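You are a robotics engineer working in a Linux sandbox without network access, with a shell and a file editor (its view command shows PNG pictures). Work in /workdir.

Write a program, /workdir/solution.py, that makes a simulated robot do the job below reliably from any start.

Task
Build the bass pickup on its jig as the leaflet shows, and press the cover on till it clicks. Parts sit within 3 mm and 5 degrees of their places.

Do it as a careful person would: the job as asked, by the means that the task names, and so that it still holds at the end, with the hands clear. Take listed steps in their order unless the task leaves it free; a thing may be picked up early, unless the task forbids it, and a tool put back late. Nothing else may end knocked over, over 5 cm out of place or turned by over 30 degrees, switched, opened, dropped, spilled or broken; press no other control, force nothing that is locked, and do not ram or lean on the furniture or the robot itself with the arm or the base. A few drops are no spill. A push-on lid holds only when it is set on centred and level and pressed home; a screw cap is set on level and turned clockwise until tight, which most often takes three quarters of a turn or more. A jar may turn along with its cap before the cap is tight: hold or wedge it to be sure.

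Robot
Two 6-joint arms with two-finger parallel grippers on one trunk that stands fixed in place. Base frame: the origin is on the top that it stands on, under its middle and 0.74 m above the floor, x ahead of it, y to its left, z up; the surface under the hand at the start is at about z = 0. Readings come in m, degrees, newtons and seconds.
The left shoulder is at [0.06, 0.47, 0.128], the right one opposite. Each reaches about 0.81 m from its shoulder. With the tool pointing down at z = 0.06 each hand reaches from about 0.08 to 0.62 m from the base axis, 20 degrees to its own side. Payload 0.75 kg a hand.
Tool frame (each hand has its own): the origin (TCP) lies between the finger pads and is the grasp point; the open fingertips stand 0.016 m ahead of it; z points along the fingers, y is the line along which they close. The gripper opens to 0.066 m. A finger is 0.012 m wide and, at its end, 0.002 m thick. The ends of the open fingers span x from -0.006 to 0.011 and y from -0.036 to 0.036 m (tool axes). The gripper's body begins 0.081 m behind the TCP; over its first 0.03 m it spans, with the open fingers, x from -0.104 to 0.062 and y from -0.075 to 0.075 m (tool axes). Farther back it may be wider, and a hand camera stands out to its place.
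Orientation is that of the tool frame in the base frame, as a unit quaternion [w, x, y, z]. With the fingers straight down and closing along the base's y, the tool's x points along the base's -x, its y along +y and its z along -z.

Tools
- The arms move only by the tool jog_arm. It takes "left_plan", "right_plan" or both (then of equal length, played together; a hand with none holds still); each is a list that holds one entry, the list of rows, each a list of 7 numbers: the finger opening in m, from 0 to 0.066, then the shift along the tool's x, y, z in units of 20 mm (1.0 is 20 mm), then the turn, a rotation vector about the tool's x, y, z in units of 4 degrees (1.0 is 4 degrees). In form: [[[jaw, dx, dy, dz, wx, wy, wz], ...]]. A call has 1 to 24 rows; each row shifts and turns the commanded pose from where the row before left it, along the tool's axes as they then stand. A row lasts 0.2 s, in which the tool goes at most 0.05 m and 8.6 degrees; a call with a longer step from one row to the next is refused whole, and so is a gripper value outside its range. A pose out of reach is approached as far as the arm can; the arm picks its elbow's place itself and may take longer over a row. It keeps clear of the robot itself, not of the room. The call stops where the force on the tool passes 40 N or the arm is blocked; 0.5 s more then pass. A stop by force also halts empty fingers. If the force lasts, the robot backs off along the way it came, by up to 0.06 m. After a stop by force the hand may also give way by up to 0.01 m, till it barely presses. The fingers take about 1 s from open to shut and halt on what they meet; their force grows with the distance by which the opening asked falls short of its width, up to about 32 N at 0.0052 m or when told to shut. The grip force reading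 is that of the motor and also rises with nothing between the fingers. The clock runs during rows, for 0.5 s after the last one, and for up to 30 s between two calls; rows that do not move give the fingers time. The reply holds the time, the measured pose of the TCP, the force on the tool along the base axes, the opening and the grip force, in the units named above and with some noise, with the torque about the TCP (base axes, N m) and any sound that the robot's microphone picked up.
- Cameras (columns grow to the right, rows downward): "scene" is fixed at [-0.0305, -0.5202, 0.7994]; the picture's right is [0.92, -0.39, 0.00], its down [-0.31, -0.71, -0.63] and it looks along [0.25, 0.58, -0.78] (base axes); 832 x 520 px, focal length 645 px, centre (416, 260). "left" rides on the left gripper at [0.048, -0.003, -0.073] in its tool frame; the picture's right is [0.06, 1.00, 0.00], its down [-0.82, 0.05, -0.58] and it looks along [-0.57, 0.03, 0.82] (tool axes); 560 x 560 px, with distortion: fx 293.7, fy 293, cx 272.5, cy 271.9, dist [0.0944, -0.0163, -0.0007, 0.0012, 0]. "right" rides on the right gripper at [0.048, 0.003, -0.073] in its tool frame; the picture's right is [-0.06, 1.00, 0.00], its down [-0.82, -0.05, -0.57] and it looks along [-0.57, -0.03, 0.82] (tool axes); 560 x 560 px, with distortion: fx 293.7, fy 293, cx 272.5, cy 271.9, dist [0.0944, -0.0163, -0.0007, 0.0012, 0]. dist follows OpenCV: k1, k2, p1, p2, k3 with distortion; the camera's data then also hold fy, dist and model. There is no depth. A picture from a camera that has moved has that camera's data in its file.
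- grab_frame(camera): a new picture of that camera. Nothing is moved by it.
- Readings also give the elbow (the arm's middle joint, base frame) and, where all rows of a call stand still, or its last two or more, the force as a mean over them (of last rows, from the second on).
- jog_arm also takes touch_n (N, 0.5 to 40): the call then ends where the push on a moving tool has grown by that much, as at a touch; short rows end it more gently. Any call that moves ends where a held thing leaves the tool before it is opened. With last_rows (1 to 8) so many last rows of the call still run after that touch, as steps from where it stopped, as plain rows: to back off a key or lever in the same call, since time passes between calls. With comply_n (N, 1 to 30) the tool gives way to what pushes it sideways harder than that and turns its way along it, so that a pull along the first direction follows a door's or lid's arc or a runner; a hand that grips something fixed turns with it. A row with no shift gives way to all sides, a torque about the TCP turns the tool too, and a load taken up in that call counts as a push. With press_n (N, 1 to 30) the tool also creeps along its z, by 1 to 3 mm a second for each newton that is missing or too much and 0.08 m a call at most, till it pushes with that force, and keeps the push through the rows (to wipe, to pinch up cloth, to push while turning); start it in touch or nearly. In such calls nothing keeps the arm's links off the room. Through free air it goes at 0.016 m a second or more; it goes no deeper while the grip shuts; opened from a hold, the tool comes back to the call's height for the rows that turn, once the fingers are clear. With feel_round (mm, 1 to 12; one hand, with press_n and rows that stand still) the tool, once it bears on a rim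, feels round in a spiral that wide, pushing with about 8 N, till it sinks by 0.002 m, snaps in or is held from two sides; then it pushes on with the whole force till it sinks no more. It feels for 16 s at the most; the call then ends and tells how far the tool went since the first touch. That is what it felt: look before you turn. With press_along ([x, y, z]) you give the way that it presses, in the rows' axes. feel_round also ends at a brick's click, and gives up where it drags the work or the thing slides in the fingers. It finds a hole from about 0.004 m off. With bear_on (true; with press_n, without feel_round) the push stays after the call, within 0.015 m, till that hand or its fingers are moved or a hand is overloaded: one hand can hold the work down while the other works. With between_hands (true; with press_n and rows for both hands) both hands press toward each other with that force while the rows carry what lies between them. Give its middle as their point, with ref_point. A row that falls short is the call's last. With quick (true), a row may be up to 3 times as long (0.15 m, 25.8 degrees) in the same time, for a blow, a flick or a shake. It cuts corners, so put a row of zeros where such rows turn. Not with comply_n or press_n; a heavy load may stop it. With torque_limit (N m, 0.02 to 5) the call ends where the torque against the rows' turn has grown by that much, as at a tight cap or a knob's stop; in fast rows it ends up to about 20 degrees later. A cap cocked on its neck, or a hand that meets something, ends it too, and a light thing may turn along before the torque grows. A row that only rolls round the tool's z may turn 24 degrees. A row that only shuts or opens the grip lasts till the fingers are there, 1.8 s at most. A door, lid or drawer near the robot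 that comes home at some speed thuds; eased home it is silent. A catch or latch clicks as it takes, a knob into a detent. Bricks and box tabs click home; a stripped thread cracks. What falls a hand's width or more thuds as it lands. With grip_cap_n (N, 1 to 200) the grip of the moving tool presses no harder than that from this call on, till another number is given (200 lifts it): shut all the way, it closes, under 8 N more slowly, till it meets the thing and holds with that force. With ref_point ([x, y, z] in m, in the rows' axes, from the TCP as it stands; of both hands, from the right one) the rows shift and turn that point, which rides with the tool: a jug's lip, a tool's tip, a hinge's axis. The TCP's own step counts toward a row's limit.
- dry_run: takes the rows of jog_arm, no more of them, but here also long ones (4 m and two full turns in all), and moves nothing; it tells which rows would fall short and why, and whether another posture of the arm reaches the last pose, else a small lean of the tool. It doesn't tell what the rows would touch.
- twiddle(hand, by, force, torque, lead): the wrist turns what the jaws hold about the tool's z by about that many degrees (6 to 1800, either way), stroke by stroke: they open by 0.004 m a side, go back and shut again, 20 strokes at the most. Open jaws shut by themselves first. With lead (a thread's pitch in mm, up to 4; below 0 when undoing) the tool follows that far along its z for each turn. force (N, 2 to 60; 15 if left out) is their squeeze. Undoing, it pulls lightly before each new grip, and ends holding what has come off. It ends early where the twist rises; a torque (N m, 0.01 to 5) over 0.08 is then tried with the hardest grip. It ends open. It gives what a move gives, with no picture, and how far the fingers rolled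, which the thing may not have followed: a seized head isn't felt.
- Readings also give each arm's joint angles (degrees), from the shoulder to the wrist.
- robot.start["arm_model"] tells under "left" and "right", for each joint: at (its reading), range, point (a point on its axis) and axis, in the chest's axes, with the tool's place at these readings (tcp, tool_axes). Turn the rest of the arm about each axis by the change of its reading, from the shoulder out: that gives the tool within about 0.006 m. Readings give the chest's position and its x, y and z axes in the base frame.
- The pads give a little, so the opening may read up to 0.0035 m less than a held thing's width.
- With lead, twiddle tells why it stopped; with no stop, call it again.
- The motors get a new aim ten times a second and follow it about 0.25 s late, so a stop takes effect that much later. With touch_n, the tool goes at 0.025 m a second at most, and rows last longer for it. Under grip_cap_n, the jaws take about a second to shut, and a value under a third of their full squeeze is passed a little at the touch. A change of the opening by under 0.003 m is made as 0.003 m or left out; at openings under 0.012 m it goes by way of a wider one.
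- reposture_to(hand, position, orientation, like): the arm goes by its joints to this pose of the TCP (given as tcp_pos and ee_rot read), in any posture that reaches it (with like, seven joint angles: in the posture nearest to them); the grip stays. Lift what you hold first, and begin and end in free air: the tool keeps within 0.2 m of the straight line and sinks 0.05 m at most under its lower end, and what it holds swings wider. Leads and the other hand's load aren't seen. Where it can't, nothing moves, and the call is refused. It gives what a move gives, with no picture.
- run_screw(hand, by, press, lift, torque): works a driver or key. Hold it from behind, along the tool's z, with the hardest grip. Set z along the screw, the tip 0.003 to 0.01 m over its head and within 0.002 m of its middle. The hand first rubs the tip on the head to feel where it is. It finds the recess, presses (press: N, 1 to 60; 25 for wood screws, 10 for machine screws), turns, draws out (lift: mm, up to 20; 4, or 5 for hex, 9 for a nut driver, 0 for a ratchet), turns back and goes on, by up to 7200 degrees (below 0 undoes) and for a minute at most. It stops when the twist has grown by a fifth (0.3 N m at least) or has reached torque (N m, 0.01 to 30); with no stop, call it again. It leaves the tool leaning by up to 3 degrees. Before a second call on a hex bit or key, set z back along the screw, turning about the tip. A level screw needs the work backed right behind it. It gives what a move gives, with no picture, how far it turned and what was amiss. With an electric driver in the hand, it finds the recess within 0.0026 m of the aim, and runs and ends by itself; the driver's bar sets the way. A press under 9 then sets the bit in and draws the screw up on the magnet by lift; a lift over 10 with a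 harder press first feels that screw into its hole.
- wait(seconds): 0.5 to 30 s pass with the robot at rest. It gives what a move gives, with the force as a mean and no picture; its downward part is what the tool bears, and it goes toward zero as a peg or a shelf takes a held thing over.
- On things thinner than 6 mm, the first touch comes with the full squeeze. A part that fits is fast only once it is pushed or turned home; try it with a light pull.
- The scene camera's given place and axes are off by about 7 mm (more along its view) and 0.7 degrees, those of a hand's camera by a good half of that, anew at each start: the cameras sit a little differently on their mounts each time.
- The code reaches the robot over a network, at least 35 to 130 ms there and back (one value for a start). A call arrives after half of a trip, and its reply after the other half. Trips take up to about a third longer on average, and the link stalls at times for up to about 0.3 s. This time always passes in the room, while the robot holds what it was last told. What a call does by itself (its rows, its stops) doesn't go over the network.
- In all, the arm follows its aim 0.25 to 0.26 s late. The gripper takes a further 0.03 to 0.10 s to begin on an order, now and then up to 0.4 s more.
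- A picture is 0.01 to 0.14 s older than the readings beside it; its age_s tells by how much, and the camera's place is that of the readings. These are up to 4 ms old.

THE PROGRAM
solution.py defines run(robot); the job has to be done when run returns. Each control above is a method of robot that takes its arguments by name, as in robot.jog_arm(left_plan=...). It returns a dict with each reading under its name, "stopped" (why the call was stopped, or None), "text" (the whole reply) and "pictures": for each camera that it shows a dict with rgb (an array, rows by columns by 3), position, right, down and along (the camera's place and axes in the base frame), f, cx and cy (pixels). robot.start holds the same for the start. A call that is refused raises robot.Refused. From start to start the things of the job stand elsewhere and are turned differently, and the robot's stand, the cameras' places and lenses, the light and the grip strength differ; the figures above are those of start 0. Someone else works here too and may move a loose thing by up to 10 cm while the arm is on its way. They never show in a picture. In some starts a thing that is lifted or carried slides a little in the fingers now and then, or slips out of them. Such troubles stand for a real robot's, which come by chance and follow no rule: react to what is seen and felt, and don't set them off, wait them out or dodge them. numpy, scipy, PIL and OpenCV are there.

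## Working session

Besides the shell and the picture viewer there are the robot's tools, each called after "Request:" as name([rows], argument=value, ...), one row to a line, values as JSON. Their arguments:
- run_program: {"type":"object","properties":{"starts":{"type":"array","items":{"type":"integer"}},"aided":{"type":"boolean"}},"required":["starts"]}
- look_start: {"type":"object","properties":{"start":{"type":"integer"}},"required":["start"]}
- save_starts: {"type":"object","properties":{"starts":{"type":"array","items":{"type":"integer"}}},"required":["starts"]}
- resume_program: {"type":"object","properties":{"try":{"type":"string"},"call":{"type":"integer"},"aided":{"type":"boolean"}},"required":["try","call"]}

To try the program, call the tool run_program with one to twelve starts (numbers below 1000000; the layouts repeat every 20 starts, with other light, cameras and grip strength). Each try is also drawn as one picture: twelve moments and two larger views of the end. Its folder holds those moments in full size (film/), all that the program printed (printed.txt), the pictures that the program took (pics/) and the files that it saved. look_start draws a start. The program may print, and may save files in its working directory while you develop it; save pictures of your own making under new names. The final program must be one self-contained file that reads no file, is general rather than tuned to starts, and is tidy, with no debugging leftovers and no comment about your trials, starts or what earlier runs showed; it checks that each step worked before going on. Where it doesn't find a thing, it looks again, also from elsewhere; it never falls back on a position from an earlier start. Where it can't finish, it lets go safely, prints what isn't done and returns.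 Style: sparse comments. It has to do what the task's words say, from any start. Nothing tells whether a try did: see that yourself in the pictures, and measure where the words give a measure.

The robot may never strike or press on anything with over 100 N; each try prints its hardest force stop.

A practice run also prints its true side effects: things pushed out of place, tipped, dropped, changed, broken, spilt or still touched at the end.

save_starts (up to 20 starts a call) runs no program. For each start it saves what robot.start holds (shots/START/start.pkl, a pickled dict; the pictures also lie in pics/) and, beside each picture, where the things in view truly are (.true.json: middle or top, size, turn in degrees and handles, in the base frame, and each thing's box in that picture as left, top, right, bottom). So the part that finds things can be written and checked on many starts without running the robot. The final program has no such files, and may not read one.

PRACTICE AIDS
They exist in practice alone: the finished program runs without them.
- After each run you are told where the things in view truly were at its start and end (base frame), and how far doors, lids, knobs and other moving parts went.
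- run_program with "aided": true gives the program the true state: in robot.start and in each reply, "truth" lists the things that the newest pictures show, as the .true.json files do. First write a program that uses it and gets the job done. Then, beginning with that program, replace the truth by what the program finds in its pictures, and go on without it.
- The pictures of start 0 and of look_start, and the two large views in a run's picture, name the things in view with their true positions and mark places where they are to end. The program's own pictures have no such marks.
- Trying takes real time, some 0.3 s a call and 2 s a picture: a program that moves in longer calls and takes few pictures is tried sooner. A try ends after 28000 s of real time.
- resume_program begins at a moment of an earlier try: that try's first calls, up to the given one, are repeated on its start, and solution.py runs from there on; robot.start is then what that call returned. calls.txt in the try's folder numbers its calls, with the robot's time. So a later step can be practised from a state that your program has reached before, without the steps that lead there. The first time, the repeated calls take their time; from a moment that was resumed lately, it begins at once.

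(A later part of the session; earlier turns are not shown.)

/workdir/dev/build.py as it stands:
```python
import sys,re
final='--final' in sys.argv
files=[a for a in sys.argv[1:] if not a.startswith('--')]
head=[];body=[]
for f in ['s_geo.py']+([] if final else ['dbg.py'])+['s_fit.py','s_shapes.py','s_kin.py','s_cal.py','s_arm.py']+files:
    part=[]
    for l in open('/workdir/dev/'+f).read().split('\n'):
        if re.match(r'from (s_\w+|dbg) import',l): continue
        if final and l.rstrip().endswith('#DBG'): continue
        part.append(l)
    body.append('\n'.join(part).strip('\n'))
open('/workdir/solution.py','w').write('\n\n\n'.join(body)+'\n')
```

View /workdir/dev/a.png

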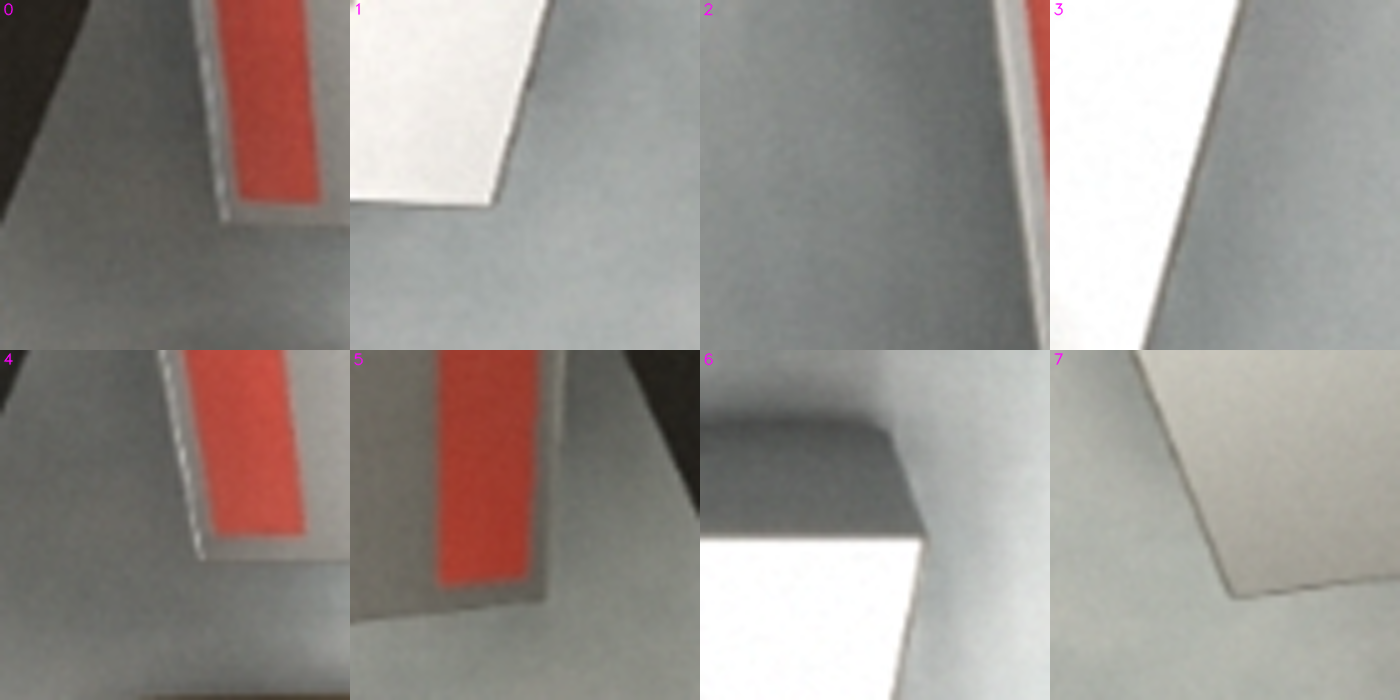

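```bash
cd /workdir/dev; wc -l s_*.py x_base.py x2.py dbg.py build.py rv.py vis.py; cat s_geo.py s_fit.py
```

```text
  194 s_arm.py
   49 s_cal.py
  197 s_fit.py
   54 s_geo.py
   71 s_kin.py
  114 s_shapes.py
   17 x_base.py
   62 x2.py
   25 dbg.py
   12 build.py
   21 rv.py
   26 vis.py
  842 total
import numpy as np
import cv2
from scipy.spatial.transform import Rotation

UP = np.array([0.0, 0.0, 1.0])


def turn(vec):
    return cv2.Rodrigues(np.asarray(vec, float))[0]


def rot(axis, degrees):
    return turn(np.eye(3)["xyz".index(axis)] * np.radians(degrees))


def rotvec(R):
    return Rotation.from_matrix(R).as_rotvec()


def pose(p=(0, 0, 0), R=None):
    T = np.eye(4)
    T[:3, 3] = p
    if R is not None:
        T[:3, :3] = R
    return T


def inv(T):
    return pose(-T[:3, :3].T @ T[:3, 3], T[:3, :3].T)


def apply(T, P):
    return np.asarray(P, float) @ T[:3, :3].T + T[:3, 3]


def nudge(T, d):
    """Shifts a pose and turns it about its own origin, along the outer axes."""
    return pose(T[:3, 3] + d[:3], turn(d[3:]) @ T[:3, :3])


def gap(A, B):
    """The nudge that takes pose B to pose A."""
    return np.r_[A[:3, 3] - B[:3, 3], rotvec(A[:3, :3] @ B[:3, :3].T)]


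def unit(v):
    v = np.asarray(v, float)
    return v / np.maximum(np.linalg.norm(v, axis=-1, keepdims=True), 1e-12)


def spread(mm, degrees):
    """Information matrix of a pose known to so many mm and degrees."""
    s = np.r_[np.broadcast_to(mm, 3), np.radians(np.broadcast_to(degrees, 3))]
    return np.diag(1.0 / s ** 2)
from s_geo import *
# ---- shapes

ANY, LIGHT, DARK = (0, 0, 0), (0.58, 0.58, 0.58), (-0.58, -0.58, -0.58)
RED, WARM, COOL = (0.6, -0.9, -0.5), (1.0, 0.0, -1.0), (-1.0, 0.0, 1.0)


class Shape:
    """Edge samples of a thing: point, inward normal of its outline, the two faces, inner colour."""

    def __init__(self, step=2.0):
        self.step, self.rows, self.boxes, self.rods = step, [], [], []

    def add(self, P, T, A, B, tint, weight=1.0):
        n = len(P)
        cols = [np.broadcast_to(np.asarray(v, float), (n, 3)) for v in (P, T, A, B, tint)]
        self.rows.append(np.hstack(cols + [np.full((n, 1), weight)]))
        self.data = np.vstack(self.rows)

    def line(self, a, b, A, B, tint=ANY, weight=1.0, count=None):
        a, b = np.array(a, float), np.array(b, float)
        n = count or max(1, round(np.linalg.norm(b - a) / self.step))
        self.add(a + np.outer((np.arange(n) + 0.5) / n, b - a), unit(b - a), A, B, tint, weight)

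    def arc(self, c, r, start, sweep, cap, side, tint, weight=1.0, count=None):
        n = count or max(2, round(r * np.radians(abs(sweep)) / self.step))
        a = np.radians(start + sweep * (np.arange(n) + 0.5) / n)
        out = np.c_[np.cos(a), np.sin(a), 0 * a]
        self.add(np.array(c) + r * out, np.cross(UP, out), cap * UP, side * out, tint, weight)

    def rect(self, c, hx, hy, r=0.0, cap=1, side=1, tint=ANY, weight=1.0):
        c = np.array(c, float)
        for k in range(4):
            R = rot("z", 90 * k)
            u, v = (hx, hy) if k % 2 == 0 else (hy, hx)
            self.line(c + R @ [u, r - v, 0], c + R @ [u, v - r, 0], cap * UP, side * R[:, 0], tint, weight)
            if r:
                self.arc(c + R @ [u - r, v - r, 0], r, 90 * k, 90, cap, side, tint, weight)

    def ring(self, c, r, count, cap=1, side=0, tint=ANY, weight=1.0):
        self.arc(c, r, 0, 360, cap, side, tint, weight, count)

    def solid(self, low, high):
        self.boxes.append((np.array(low, float), np.array(high, float)))

    def seen_from(self, eye):
        """Samples that face the eye, given in the thing's own frame."""
        rows = [self.data]
        for c, r, height, count in self.rods:
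            flat = (eye - c) * [1, 1, 0]
            far = np.linalg.norm(flat)
            if far > 1.5 * r:
                for sign in (-1, 1):
                    n = turn(UP * sign * np.arccos(r / far)) @ unit(flat)
                    P = c + r * n + np.outer((np.arange(count) + 0.5) / count, UP * height)
                    rows.append(np.c_[P, np.tile(np.r_[UP, unit(flat), unit(flat), ANY, 1.0], (count, 1))])
        D = np.vstack(rows)
        ray = unit(eye - D[:, :3])
        facing = np.maximum((ray * D[:, 6:9]).sum(1), (ray * D[:, 9:12]).sum(1)) > 0.08
        return D[facing & ~self.hides(D[:, :3], eye)]

    def hides(self, P, eye, margin=-0.3):
        hidden = np.zeros(len(P), bool)
        d = eye - P
        d = np.where(np.abs(d) < 1e-9, 1e-9, d)
        for low, high in self.boxes:
            a, b = (low - margin - P) / d, (high + margin - P) / d
            hidden |= np.maximum(np.minimum(a, b).max(1), 0) < np.minimum(np.maximum(a, b).min(1), 1)
        return hidden


# ---- pictures

class View:
    """A picture with its distortion taken out. T is the camera's pose in the board frame."""

    def __init__(self, pic):
        rgb = np.asarray(pic["rgb"], np.uint8)
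        self.f, self.c = float(pic["f"]), np.array([pic["cx"], pic["cy"]], float)
        self.free = np.full(rgb.shape[:2], 255, np.uint8)
        if pic.get("dist") is not None:
            K = np.array([[self.f, 0, self.c[0]], [0, pic.get("fy", self.f), self.c[1]], [0, 0, 1]])
            flat = np.array([[self.f, 0, self.c[0]], [0, self.f, self.c[1]], [0, 0, 1]])
            maps = cv2.initUndistortRectifyMap(K, np.array(pic["dist"], float), None, flat, rgb.shape[1::-1], cv2.CV_32FC1)
            rgb = cv2.remap(rgb, *maps, cv2.INTER_CUBIC, borderMode=cv2.BORDER_REPLICATE)
            self.free = cv2.remap(self.free, *maps, cv2.INTER_NEAREST)
        self.free = cv2.erode(self.free, np.ones((5, 5), np.uint8), borderValue=0)
        self.rgb = rgb
        self.img = cv2.GaussianBlur(rgb.astype(np.float32), (0, 0), 0.6)
        u, _, v = np.linalg.svd(np.array([pic["right"], pic["down"], pic["along"]], float).T)
        self.read = pose(np.array(pic["position"]) * 1000.0, u @ v)
        self.T = self.read.copy()

    def pixels(self, C):
        return C[..., :2] / np.maximum(C[..., 2:], 1e-3) * self.f + self.c

    def project(self, P):
        return self.pixels(apply(inv(self.T), P))

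    def rays(self, uv):
        uv = np.asarray(uv, float)
        return np.concatenate([(uv - self.c) / self.f, np.ones(uv.shape[:-1] + (1,))], -1) @ self.T[:3, :3].T

    def on_plane(self, uv, z):
        d = self.rays(uv)
        return self.T[:3, 3] + d * ((z - self.T[2, 3]) / np.minimum(d[..., 2:], -1e-3))

    def sample(self, image, uv):
        uv = np.asarray(uv, np.float32)
        return cv2.remap(image, uv[..., 0], uv[..., 1], cv2.INTER_LINEAR)

    def clear(self, uv):
        return self.sample(self.free, np.asarray(uv).reshape(1, -1, 2))[0].reshape(np.shape(uv)[:-1]) > 250


class Edges:
    """The picture's edges found across the outline of a shape at pose T."""

    def __init__(self, view, shape, T, reach, blockers=()):
        eye = view.T[:3, 3]
        D = shape.seen_from(apply(inv(T), eye))
        P = apply(T, D[:, :3])
        keep = apply(inv(view.T), P)[:, 2] > 15
        for other, at in blockers:
            keep &= ~other.hides(apply(inv(at), P), apply(inv(at), eye), 0.7)
        uv = view.project(P)
        if keep.any():
            keep &= view.clear(np.clip(uv, -9, 2000))
        D, P, uv = D[keep], P[keep], uv[keep]
        self.count, self.local, self.uv = len(D), D[:, :3], uv
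        if not self.count:
            return
        along = unit(view.project(P + 0.1 * D[:, 3:6] @ T[:3, :3].T) - uv)
        self.n = n = np.c_[along[:, 1], -along[:, 0]]
        C = apply(inv(view.T), P)
        g = view.f / C[:, 2:] * np.c_[n, -(n * C[:, :2]).sum(1) / C[:, 2]] @ view.T[:3, :3].T
        self.J = np.c_[g, np.cross(P - T[:3, 3], g)]
        stride = max(1.0, reach / 16)
        s = np.arange(-np.ceil(reach / stride) - 2, np.ceil(reach / stride) + 2.1) * stride
        grid = uv[:, None] + s[None, :, None] * n[:, None]
        img = view.img if stride < 1.5 else cv2.GaussianBlur(view.img, (0, 0), stride / 2)
        colour = sum(view.sample(img, grid + k * along[:, None]) for k in (-1.5, 0, 1.5)) / 3
        step = (colour[:, 2:] - colour[:, :-2]) / 2
        tint = D[:, 12:15]
        power = np.where(tint.any(1)[:, None], (step * tint[:, None]).sum(2), np.linalg.norm(step, axis=2))
        a, b, c = power[:, :-2], power[:, 1:-1], power[:, 2:]
        peak = (b > a) & (b >= c) & view.clear(grid[:, 2:-2])
        level = 2.0 + 0.02 * colour[:, 2:-2].mean(2)
        strength = np.where(peak, np.maximum(b, 0) ** 2 / (b ** 2 + level ** 2), 0)
        strength *= np.clip(b / np.maximum(power.max(1, keepdims=True), 1e-3) * 2.0, 0.3, 1)
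        where = s[2:-2] + stride * 0.5 * (a - c) / np.minimum(a - 2 * b + c, -1e-6)
        best = np.argsort(-strength, 1)[:, :4]
        self.strength = np.take_along_axis(strength, best, 1)
        self.offset = np.clip(np.take_along_axis(where, best, 1), -99, 99)
        self.weight = D[:, 15]

    def match(self, d, sigma):
        """Weight and mean offset of the edges that agree with the nudge d."""
        r = self.offset - (self.J @ d)[:, None]
        w = self.strength * np.exp(-0.5 * (r / sigma) ** 2)
        total = w.sum(1)
        return total / (total + 0.15) * self.weight, (w * self.offset).sum(1) / (total + 1e-12)

    def agreement(self, sigma=1.0):
        return (self.strength * np.exp(-0.5 * (self.offset / sigma) ** 2)).max(1)


class Fit:
    def __init__(self, T, info, score, count):
        self.T, self.info, self.score, self.count = T, info, score, count


def fit(views, shape, T, prior, reach=8.0, blockers=(), start=None):
    """Pose of a shape from its edges in one or more views, held near T by the prior."""
    views = views if isinstance(views, list) else [views]
    now = T if start is None else start
    while True:
        found = [e for e in (Edges(v, shape, now, reach, blockers) for v in views) if e.count]
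        if not found:
            return Fit(T, np.zeros((6, 6)), 0.0, 0)
        d, pull = np.zeros(6), gap(T, now)
        for sigma in np.geomspace(max(reach * 0.6, 1.0), max(reach * 0.22, 0.6), 7):
            info, b = np.zeros((6, 6)), np.zeros(6)
            for e in found:
                w, offset = e.match(d, sigma)
                Jw = e.J * (w / (2.0 * sigma ** 2))[:, None]
                info += Jw.T @ e.J
                b += Jw.T @ offset
            d = np.linalg.solve(info + prior, b + prior @ pull)
        now = nudge(now, d)
        if reach <= 2.5:
            break
        reach = max(reach * 0.55, 2.5)
    found = [e for e in (Edges(v, shape, now, 3.0, blockers) for v in views) if e.count]
    weight = sum(e.weight.sum() for e in found)
    score = sum(e.agreement() @ e.weight for e in found) / max(weight, 1e-6)
    return Fit(now, info, score, sum(e.count for e in found))
```

```bash
cd /workdir/dev; cat s_shapes.py s_kin.py s_cal.py
```

```text
from s_fit import *
# ---- the things of the job, in mm: each has its length along y and its foot at z = 0

BOARD_TOP, JIG_TOP, REST_TOP = 13.0, 30.5, 20.5
FLOOR, LEDGE, PIN_TOP = 1.9, 6.5, 12.8
ROWS, HOLES = (11.5, -11.5), (-28.5, -9.5, 9.5, 28.5)


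def board_shape():
    s = Shape(5.0)
    s.rect((25.2, 0, BOARD_TOP), 115, 280, tint=WARM)
    s.rect((25.2, 0, BOARD_TOP), 110.55, 275.85, side=0, tint=COOL)
    s.solid((-89.8, -280, 0), (140.2, 280, BOARD_TOP))
    s.step = 3.0
    s.rect((0, 0, JIG_TOP), 45, 75)
    s.rect((-37.86, 0, JIG_TOP), 4.63, 71.4, side=0, tint=RED)
    s.solid((-45, -75, BOARD_TOP), (45, 75, JIG_TOP))
    s.step = 4.0
    s.rect((-25, -189.6, REST_TOP), 38.25, 71.3, 5.4)
    s.solid((-62, -259, BOARD_TOP), (12, -120, REST_TOP))
    for x in (-47.1, -2.9):
        for k in (-1.5, -0.5, 0.5, 1.5):
            s.ring((x, -189.6 + 36.07 * k, REST_TOP), 5.2, 10, tint=DARK)
    return s


def pins_shape():
    s = Shape()
    for y in (-51.3, 51.3):
        s.ring((0, y, JIG_TOP + 7.5), 1.85, 10)
        s.rods.append((np.array([0, y, JIG_TOP + 0.5]), 1.85, 6.0, 5))
    return s


def plate_shape():
    s = Shape(1.5)
    s.solid((-22.5, -43.5, 0), (22.5, 43.5, FLOOR))
    s.solid((-6, -55, 0), (6, 55, FLOOR))
    for i in (-1, 1):
        s.rect((0, i * 39.5, LEDGE), 22.55, 4.05)
        s.solid((-22.5, i * 39.5 - 4, 0), (22.5, i * 39.5 + 4, LEDGE))
        s.solid((i * 21.6 - 0.9, -36, 0), (i * 21.6 + 0.9, 36, LEDGE))
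        for x, z, face in ((22.55, LEDGE, UP), (20.7, LEDGE, UP), (22.55, 0, (i, 0, 0))):
            s.line((i * x, -35.5, z), (i * x, 35.5, z), face, face, count=24)
        s.ring((0, i * 51.3, FLOOR), 2.3, 12)
        s.line((-1.6, i * 56.2, FLOOR), (1.6, i * 56.2, FLOOR), UP, UP, count=4)
        for j in (-1, 1):
            s.line((j * 6, i * 43.5, FLOOR), (j * 6, i * 51.8, FLOOR), UP, UP, count=6)
            s.arc((j * 1.6, i * 51.8, FLOOR), 4.4, np.degrees(np.arctan2(i, j)) - 45, 90, 1, 0, ANY, count=4)
            s.rods.append((np.array([j * 11.55, i * 38.1, LEDGE + 0.5]), 1.2, 4.8, 4))
            s.ring((j * 11.55, i * 38.1, PIN_TOP - 0.6), 1.2, 8)
    return s


def magnet_shape():
    s = Shape(1.5)
    s.rect((0, 0, 4.7), 5.5, 34.2)
    s.solid((-5.5, -34.2, 0), (5.5, 34.2, 4.7))
    return s


def coil_shape():
    s = Shape(1.5)
    s.rect((0, 0, 12.3), 10.95, 42, 7.6, tint=LIGHT)
    s.solid((-10, -36, 0), (10, 36, 12.3))
    s.solid((-6, -41, 0), (6, 41, 12.3))
    for y in HOLES:
        s.ring((0, y, 12.3), 5.0, 20, tint=DARK)
    for y in (-38, 38):
        s.ring((0, y, 12.3), 1.52, 10, tint=DARK)
    return s


def pole_shape():
    s = Shape()
    s.ring((0, 0, 20), 3.9, 20)
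    s.rods.append((np.array([0, 0, 2.0]), 4.72, 16.0, 10))
    s.solid((-3.3, -3.3, 0), (3.3, 3.3, 20))
    return s


def cover_shape():
    s = Shape(2.0)
    s.rect((0, 0, 19.2), 25.5, 46.5, 4.5)
    s.rect((0, 0, 0), 25.5, 46.5, 4.5, cap=-1, tint=DARK)
    s.solid((-24.5, -45.5, 0), (24.5, 45.5, 19.2))
    for x in ROWS:
        for y in HOLES:
            s.ring((x, y, 19.2), 5.6, 16)
    return s


BOARD, JIG_PINS, PLATE, MAGNET = board_shape(), pins_shape(), plate_shape(), magnet_shape()
COIL, POLE, COVER = coil_shape(), pole_shape(), cover_shape()

# ---- the fingers, in the tool frame

TIP = np.array([3.8, 0.0, 16.0])
FINGER = np.array([(8.72, 0, 16), (-1.13, 0, 16), (-28.7, 7.7, -60), (-28.7, 60, -60), (19.9, 26.5, -40), (8.72, 2, 16)])
KNUCKLE = np.array([(25, 8, -41), (25, 70, -41), (-28.7, 90, -60), (-28.7, 9, -60)])


def finger(points, side, opening):
    return (points + [0, opening / 2 - 0.07, 0]) * [1, side, 1]


def fingers_shape(opening):
    s = Shape()
    for side in (-1, 1):
        P = finger(FINGER, side, opening)
        for i, j, begin, end, count in ((0, 1, 0.15, 0.85, 10), (1, 2, 0.03, 0.85, 25), (4, 5, 0.27, 0.96, 20)):
            a, b = (P[i] + (P[j] - P[i]) * t for t in (begin, end)[::side])
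            s.line(a, b, -UP, -UP, DARK, count=count)
    return s
from s_geo import *
# ---- kinematics


def swing(axis, a, b):
    """Angle about the axis that takes direction a to direction b."""
    return np.arctan2(axis @ np.cross(a, b), a @ b - (a @ axis) * (b @ axis))


class Chain:
    """Kinematics of one arm in the base frame."""

    def __init__(self, start, side):
        model = start["arm_model"][side]
        moving = [i for i, a in enumerate(model["axis"]) if np.any(a)]
        chest = np.array(start["chest position"])
        self.moving, self.zero = moving, np.radians(model["at"])[moving]
        self.range = np.radians(model["range"])[moving]
        self.points = (np.array(model["point"])[moving] + chest) * 1000.0
        self.axes = unit(np.array(model["axis"])[moving])
        u, _, v = np.linalg.svd(np.array(model["tool_axes"]).T)
        self.tool = pose((np.array(model["tcp"]) + chest) * 1000.0, u @ v)
        self.shoulder = self.points[1]
        self.wrist = apply(inv(self.tool), self.points[4])

    def joints(self, q):
        """Tool pose, and each joint's axis and a point on it."""
        R, t, axes, points = np.eye(3), np.zeros(3), np.empty((6, 3)), np.empty((6, 3))
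        for j, (a, p, d) in enumerate(zip(self.axes, self.points, q - self.zero)):
            axes[j], points[j] = R @ a, R @ p + t
            R = R @ turn(a * d)
            t = points[j] - R @ p
        return pose(t, R) @ self.tool, axes, points

    def forward(self, q):
        return self.joints(q)[0]

    def load(self, q):
        """Gravity's torque on each joint, up to a factor."""
        T, axes, points = self.joints(q)
        masses = ((points[2], 0.6, 2), (points[4], 0.5, 3), (apply(T, (0, 0, -105)), 0.7, 6))
        torque = np.zeros(6)
        for at, mass, carried_by in masses:
            torque[:carried_by] -= mass * (np.cross(at - points, UP) * axes).sum(1)[:carried_by] / 1000.0
        return torque

    def solve(self, T, near):
        """Joint angles of a tool pose, elbow up, or None where it is out of reach."""
        a, p, d = self.axes, self.points, np.zeros(6)
        reach, upper, fore = apply(T, self.wrist) - p[1], p[2] - p[1], p[4] - p[2]
        bend = (reach @ reach - upper @ upper - fore @ fore) / (2 * np.linalg.norm(upper) * np.linalg.norm(fore))
        if abs(bend) > 0.995:
            return None
        now = swing(a[2], upper, fore)
        d[2] = np.sign(now) * np.arccos(bend) - now
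        d[0] = swing(a[0], upper + fore, reach)
        R = turn(a[0] * d[0])
        d[1] = swing(a[1], upper + turn(a[2] * d[2]) @ fore, R.T @ reach)
        rest = (R @ turn(a[1] * d[1]) @ turn(a[2] * d[2])).T @ T[:3, :3] @ self.tool[:3, :3].T
        last, now = rest @ a[5], swing(a[4], a[3], a[5])
        d[4] = np.sign(now) * np.arccos(np.clip(a[3] @ last, -1, 1)) - now
        d[3] = swing(a[3], turn(a[4] * d[4]) @ a[5], last)
        rest = (turn(a[3] * d[3]) @ turn(a[4] * d[4])).T @ rest
        d[5] = swing(a[5], a[4], rest @ a[4])
        q = near + (self.zero + d - near + np.pi) % (2 * np.pi) - np.pi
        got, axes, points = self.joints(q)
        return q + np.linalg.lstsq(twists(axes, points, got[:3, 3]), gap(T, got), rcond=1e-5)[0]


def twists(axes, points, at):
    return np.vstack([np.cross(axes, at - points).T, axes.T])
from s_kin import *


class Calibration:
    """Where a hand truly is on the board for given joint readings, learnt from its pictures.

    The unknowns are the base's shift, and each joint's zero and give under load.
    """

    def __init__(self, chain, shift):
        self.chain, self.seen = chain, []
        self.first = np.r_[shift, np.zeros(12)]
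        sigma = np.r_[30, 30, 2, np.radians([4, 2, 2, 2.5, 2.5, 3, 0.01, 2, 3, 5, 5, 0.01])]
        self.prior = np.diag(1 / sigma ** 2)
        self.x, self.cov = self.first.copy(), np.diag(sigma ** 2)

    def model(self, q):
        """The tool's pose and how it moves with each unknown."""
        x, load = self.x, self.chain.load(q)
        T, axes, points = self.chain.joints(q + x[3:9] + x[9:] * load)
        J = twists(axes, points, T[:3, 3])
        return pose(T[:3, 3] + x[:3], T[:3, :3]), np.hstack([np.eye(6)[:, :3], J, J * load])

    def readings(self, T, near):
        """The joint readings that put the tool at T."""
        true = self.chain.solve(pose(T[:3, 3] - self.x[:3], T[:3, :3]), near)
        if true is None:
            return None
        return true - self.x[3:9] - self.x[9:] * self.chain.load(true - self.x[3:9])

    def learn(self, q, T, info):
        self.seen = self.seen[:20] + self.seen[20:][-25:] + [(q, T, np.linalg.inv(info + spread(300, 60)))]
        for _ in range(2 if len(self.seen) < 6 else 1):
            H, b = self.prior.copy(), self.prior @ (self.first - self.x)
            for q, T, cov in self.seen:
                guess, J = self.model(q)
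                W, r = np.linalg.inv(cov + self.play(J)), gap(T, guess)
                W = W / max(1.0, r @ W @ r / 12)
                H += J.T @ W @ J
                b += J.T @ W @ r
            self.x += np.linalg.solve(H, b)
        self.cov = np.linalg.inv(H)

    def play(self, J):
        return J[:, 3:9] @ J[:, 3:9].T * np.radians(0.06) ** 2 + np.linalg.inv(spread(0.2, 0.08))

    def predict(self, q):
        T, J = self.model(q)
        return T, J @ self.cov @ J.T + self.play(J)
```

```bash
cd /workdir/dev; cat s_arm.py x_base.py x2.py
```

```text
from s_cal import *
from s_shapes import *
from dbg import *  #DBG
# ---- arms

WAIST_LIMIT = np.radians(76.3)
SAG = np.radians([0, -1.7, -1.8, 0, 0, 0])
FRICTION = np.radians([0.3, 0.52, 0.33, 0.15, 0.15, 0.2])


class Trouble(Exception):
    """A step that went wrong and may be tried again."""


def lever(p):
    """Takes a nudge about the point p to the same motion about the origin."""
    A = np.eye(6)
    A[:3, 3:] = np.cross(p, np.eye(3)).T
    return A


class Arm:
    """One arm with its camera. Poses are those of the tool in the board frame."""

    def __init__(self, robot, side):
        self.robot, self.side, self.chain = robot, side, Chain(robot.start, side)
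        self.mount = inv(self.chain.tool) @ View(robot.start["pictures"][side]).read
        self.cal, self.offset = Calibration(self.chain, np.zeros(3)), np.zeros(6)
        self.read(robot.start)
        self.lag = np.c_[SAG, FRICTION, np.zeros(6)]
        self.lag_cov = np.tile(np.diag(np.radians([0.3, 0.15, 0.1]) ** 2), (6, 1, 1))
        self.jaw, self.command, self.synced = self.width, self.command_for(self.q, self.q), False

    def read(self, reply):
        w, x, y, z = reply[self.side + "_ee_rot"]
        T = pose(np.array(reply[self.side + "_tcp_pos"]) * 1000.0, Rotation.from_quat([x, y, z, w]).as_matrix())
        rough = np.radians(reply[self.side + "_joint angles"])[self.chain.moving]
        exact = self.chain.solve(T, rough)
        self.q = rough if exact is None or np.abs(exact - rough).max() > 0.02 else exact
        self.width, self.reply = reply[self.side + "_grip_width"] * 1000.0, reply

    @property
    def pose(self):
        return nudge(self.cal.model(self.q)[0], self.offset)

    def joints_for(self, T):
        return self.cal.readings(nudge(T, -self.offset), self.chain.zero * [1, 1, 1, 0, 1, 0])

    def sync(self):
        """Makes the commanded pose known again."""
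        T = self.chain.forward(self.command)
        x, y, z, w = Rotation.from_matrix(T[:3, :3]).as_quat().tolist()
        like = np.zeros(7)
        like[self.chain.moving] = np.degrees(self.command)
        self.read(self.robot.reposture_to(hand=self.side, position=(T[:3, 3] / 1000).tolist(),
                                          orientation=[w, x, y, z], like=like.tolist()))
        self.synced = True
        note_move(self, "sync")  #DBG

    def send(self, commands, **options):
        """Plays joint commands, one a row. Tells whether all of them ran."""
        rows, last = [], self.chain.forward(self.command)
        for q in commands:
            T = self.chain.forward(np.r_[min(q[0], WAIST_LIMIT), q[1:]])
            step = inv(last) @ T
            rows.append([self.jaw / 1000, *(step[:3, 3] / 20).tolist(), *(np.degrees(rotvec(step[:3, :3])) / 4).tolist()])
            last = T
        for k in range(0, len(rows), 24):
            reply = self.robot.jog_arm(**{self.side + "_plan": [rows[k:k + 24]]}, **options)
            self.read(reply)
            q = commands[min(k + 23, len(rows) - 1)]
            self.command = np.r_[min(q[0], WAIST_LIMIT), q[1:]]
            note_move(self, options)  #DBG
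            if reply["stopped"] or any("out of reach" in key for key in reply):
                log("STOP", self.side, reply["stopped"], [v for k, v in reply.items() if "out of reach" in k])  #DBG
                self.command, self.synced = self.q.copy(), False
                return False
        return True

    def glide(self, corners, mm=35.0, degrees=7.0, rest=1, **options):
        """Plays a path of joint commands in rows no longer than given."""
        commands, last = [], self.command
        for q in corners:
            d = gap(self.chain.forward(q), self.chain.forward(last))
            n = int(max(np.linalg.norm(d[:3]) / mm, np.degrees(np.linalg.norm(d[3:])) / degrees, np.degrees(np.abs(q - last).max()) / degrees)) + 1
            commands += [last + (q - last) * (k + 1) / n for k in range(n)]
            last = q
        return self.send(commands + [last] * rest, **options)

    def command_for(self, q, coming_from):
        """The command that makes the joints come to rest at q against gravity and friction."""
        way = np.clip((q - coming_from) / np.radians(0.15), -1, 1)
        return q + (self.lag * np.c_[self.chain.load(q), way, np.ones(6)]).sum(1)

    def learn_lag(self, moved):
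        """Refines sag and friction from a free move whose last stretch turned the joints so far."""
        terms = np.c_[self.chain.load(self.q), np.sign(moved), np.ones(6)]
        for j in np.flatnonzero(np.abs(moved) > np.radians(0.25)):
            h, P = terms[j], self.lag_cov[j]
            miss = self.command[j] - self.q[j] - h @ self.lag[j]
            gain = P @ h / (h @ P @ h + np.radians(0.17) ** 2)
            self.lag[j] += gain * np.clip(miss, -0.007, 0.007)
            P += np.diag([0, 0, np.radians(0.02) ** 2]) - np.outer(gain, h @ P)

    def route(self, start, end):
        """Joint readings along a way on which the wrist goes straight."""
        a, b = (apply(self.chain.forward(q), self.chain.wrist) for q in (start, end))
        n = int(max(np.linalg.norm(b - a) / 30, np.degrees(np.abs(end - start).max()) / 6.5)) + 1
        way = []
        for t in np.arange(1, n + 1) / n:
            q = start + (end - start) * t
            R = self.chain.forward(q)[:3, :3]
            straight = self.chain.solve(pose(a + (b - a) * t - R @ self.chain.wrist, R), q)
            way.append(q if straight is None else straight)
        return way

    def move(self, *poses, mm=35.0, rest=1, jaw=None, free=True):
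        self.jaw = self.jaw if jaw is None else jaw
        commands, last = [], self.q
        for T in poses:
            goal = self.joints_for(T)
            if goal is None:
                raise Trouble("a pose is out of reach")
            for q in self.route(last, goal):
                commands.append(self.command_for(q, last))
                moved, last = q - last, q
        if not self.glide(commands, mm, rest=rest):
            raise Trouble("the %s arm was stopped" % self.side)
        if free:
            self.learn_lag(moved)

    def settle(self, T, side=0.8, height=1.0, tries=6):
        for _ in range(tries):
            d = apply(T, TIP) - apply(self.pose, TIP)
            log("   settle", d, np.degrees(gap(T, self.pose)[3:]))  #DBG
            if np.hypot(d[0], d[1]) < side and abs(d[2]) < height:
                return True
            self.move(T, mm=6.0, rest=0)
        return False

    def grip(self, opening, **options):
        self.jaw = opening
        self.send([self.command] * 2, **options)

    def picture(self):
        view = View(self.robot.grab_frame(camera=self.side)["pictures"][self.side])
        note_picture(self, view)  #DBG
        return view

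    def find_fingers(self, view):
        """Learns how the camera sits on its mount."""
        view.T, shape, best = self.mount, fingers_shape(self.width), None
        ray = unit(TIP - self.mount[:3, 3])
        for depth in (0, -5, 5, -10, 10):
            found = fit(view, shape, pose(), spread(4, 0.3), 22, start=pose(ray * depth))
            best = found if best is None or found.score > best.score else best
        log(self.side, "fingers", best.score, gap(inv(best.T) @ self.mount, self.mount) * DEG)  #DBG
        if best.score > 0.7:
            self.mount = inv(best.T) @ self.mount
        return best.score > 0.7

    def mask_fingers(self, view):
        hidden = np.zeros_like(view.free)
        for side in (-1, 1):
            for points in (FINGER, KNUCKLE):
                uv = view.pixels(apply(inv(self.mount), finger(points, side, self.width)))
                cv2.fillPoly(hidden, [np.round(np.clip(uv, -5000, 5000)).astype(np.int32)], 255)
        view.free[cv2.dilate(hidden, np.ones((7, 7), np.uint8)) > 0] = 0

    def locate(self, view, blockers=(), tries=1):
        """Finds where the picture was taken from by the board's edges, and learns from it."""
        tool, cov = self.cal.predict(self.q)
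        view.T, A = tool @ self.mount, lever(tool[:3, 3])
        cov = A @ cov @ A.T
        doubt = np.sqrt(np.trace(cov[3:, 3:])) * view.f
        rng, best = np.random.default_rng(0), None
        for k in range(tries):
            start = nudge(pose(), np.linalg.cholesky(cov) @ rng.normal(size=6) * (0.7 if k else 0))
            found = fit(view, BOARD, pose(), np.linalg.inv(cov), np.clip(3 * doubt, 5, 25), blockers, start)
            best = found if best is None or found.score * found.count > best.score * best.count else best
        good = best.score > 0.5 and best.count > 40
        if good:
            view.T = inv(best.T) @ view.T
            self.cal.learn(self.q, inv(best.T) @ tool, A.T @ best.info @ A)
        self.offset = gap(view.T @ inv(self.mount), self.cal.model(self.q)[0])
        log("  look", self.side, view.name, round(best.score, 2), best.count, gap(view.T @ inv(self.mount), tool) * DEG)  #DBG
        note_pose(view)  #DBG
        return good

    def look(self, blockers=(), tries=1):
        view = self.picture()
        self.mask_fingers(view)
        view.located = self.locate(view, blockers, tries)
        return view
DOWN = np.diag([-1.0, 1.0, -1.0])
def tool_at(p, yaw, lean=(0, 0)):
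    R = turn(np.radians([-lean[1], lean[0], 0])) @ rot("z", yaw) @ DOWN
    return pose(np.array(p, float) - R @ TIP, R)
def setup(robot, jig):
    arms = [Arm(robot, s) for s in ("left", "right")]
    for a, s in zip(arms, (1, -1)):
        a.cal = Calibration(a.chain, np.array([-jig[0], -jig[1], 0.]))
        v = View(robot.start["pictures"][a.side]); a.find_fingers(v)
        a.sync(); a.move(tool_at((0, s * 300, 170), 0))
    return arms
def warm(a, s):
    for k, (p, yaw) in enumerate((((0, s * 20, 150), -90 * s), ((0, s * 120, 130), -90 * s), ((-40, s * 40, 130), 0), ((20, s * 130, 110), -45 * s))):
        a.move(tool_at(p, yaw)); a.look(tries=25 if k == 0 else 5)
def run(robot):
    try: main(robot)
    finally: dump()
def up(T, z): return nudge(T, np.r_[0, 0, z, 0, 0, 0])
PLACED = []
def nm(shape): return [k for k, v in globals().items() if v is shape and k.isupper()][0]
def see(v, shape, T, prior, reach=6, blockers=()):
    f = fit(v, shape, T, prior, reach, blockers); note_item(v, nm(shape), f.T); log('  see', nm(shape), f.score, f.count, gap(f.T, T) * DEG); return f.T
def pick(a, shape, T, yaw, ztip, jaw, lift=45):
    a.move(up(a.pose, max(0, 95 - a.pose[2, 3])), tool_at(np.r_[T[:2, 3], 80], yaw), tool_at(T[:3, 3] + [0, 0, 38], yaw), jaw=66)
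    v = a.look(PLACED); T = see(v, shape, T, spread([3, 3, .3], [.3, .3, 3]), 10)
    if shape is not POLE: yaw = yaw + (np.degrees(np.arctan2(T[1, 1], T[0, 1])) - yaw + 90) % 180 - 90
    G = tool_at(T[:3, 3] + [0, 0, ztip], yaw)
    a.move(up(G, 14), jaw=jaw); a.settle(up(G, 14), 1.5, 3)
    a.move(G, mm=6); a.settle(G, 1.2, 0.9)
    a.grip(0); log('width', a.width)
    H = inv(a.pose) @ T
    a.move(up(G, 8), mm=6); a.move(up(G, lift))
    v = a.look(PLACED + [(shape, a.pose @ H)]); H = inv(a.pose) @ see(v, shape, a.pose @ H, spread(1.5, 2))
    return H
def place(a, shape, H, support, S, rel, entry, need, jaw, mode):
    def goal():
        c = [S @ rel @ pose(R=rot('z', k)) @ inv(H) for k in ((0, 180) if shape is not POLE else np.arange(0, 360, 5))]
        return min(c, key=lambda G: np.linalg.norm(rotvec(G[:3, :3] @ R0.T)))
    R0 = a.pose[:3, :3]; G = goal()
    a.move(up(a.pose, max(0, up(G, entry + 22)[2, 3] - a.pose[2, 3])), up(G, entry + 22), up(G, entry + 6))
    others = [p for p in PLACED if p[0] is not support]
    v = a.look(PLACED + [(shape, a.pose @ H)])
    H = inv(a.pose) @ see(v, shape, a.pose @ H, spread(1, 1.5))
    S = see(v, support, S, spread([.6, .6, .3], [.2, .2, .4]), 4, others + [(shape, a.pose @ H)])
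    G = goal()
    def state(tag):
        d = gap(a.pose @ H, G @ H) * DEG; log(tag, d, a.reply[a.side + '_force']); return d
    a.move(up(G, entry + 2.5), mm=5); a.settle(up(G, entry + 2.5), 0.7, 1.5, 4)
    if mode == 'own':
        push = np.r_[0, 0, max(entry - need - 1.5, -2), 0, 0, 0]
        for k in range(10):
            a.move(nudge(G, push), mm=2.5, rest=0, free=False); d = state('push')
            if d[2] < entry - need + 0.8: break
            push[:2] -= unit(d[:2]) * 1.2
    else:
        a.send([a.command] * 2, press_n=8, feel_round=3); state('felt'); log(a.reply['text'][:0])
        a.command = a.command_for(a.q, a.q)
    v = a.look(PLACED + [(shape, a.pose @ H)]); T = see(v, shape, a.pose @ H, spread(1, 1.5)); log('in hand', gap(T, S @ rel)[:3])
    a.grip(jaw); state('open')
    a.move(up(a.pose, 12), mm=6, free=False); a.move(up(G, 40), jaw=66)
    if mode != 'own': a.sync()
    v = a.look(PLACED + [(shape, G @ H)]); T = see(v, shape, G @ H, spread([1, 1, 1], [1, 1, 1]), 6, PLACED)
    PLACED.append((shape, T)); return T
def main(robot):
    L, R = setup(robot, (251, 5))
    warm(L, 1)
    H = pick(L, PLATE, pose((-45, 206, 20.5)), -90, 1.5, 62)
    P = place(L, PLATE, H, JIG_PINS, pose(), pose((0, 0, JIG_TOP)), 8, 6, 58, 'own')
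    H = pick(L, MAGNET, pose((31, 206, 20.5)), -90, 0.8, 25)
    place(L, MAGNET, H, PLATE, P, pose((0, 0, FLOOR)), 2, 2, 18, 'own')
    H = pick(L, COIL, pose((127, 67, 13), rot('z', 166.5)), -103.5, 6.5, 40)
    C1 = place(L, COIL, H, PLATE, P, pose((11.5, 0, LEDGE)), 6.3, 4, 30, 'own')
    H = pick(L, POLE, pose((17, 116, 13)), -90, 11, 25)
    place(L, POLE, H, COIL, C1, pose((0, 28.5, FLOOR - LEDGE)), 17, 6, 16, 'own')
    H = pick(L, POLE, pose((-110, 123, 0)), -90, 11, 25)
    place(L, POLE, H, COIL, C1, pose((0, 9.5, FLOOR - LEDGE)), 17, 6, 16, 'feel')
    H = pick(L, COIL, pose((125, -63, 13), rot('z', 89)), -1, 8.8, 40)
    L.move(up(L.pose, 30)); L.move(tool_at((0, 0, 100), -90))
    C2 = place(L, COIL, H, PLATE, P, pose((-11.5, 0, LEDGE)), 6.3, 2.5, 28, 'own')
```

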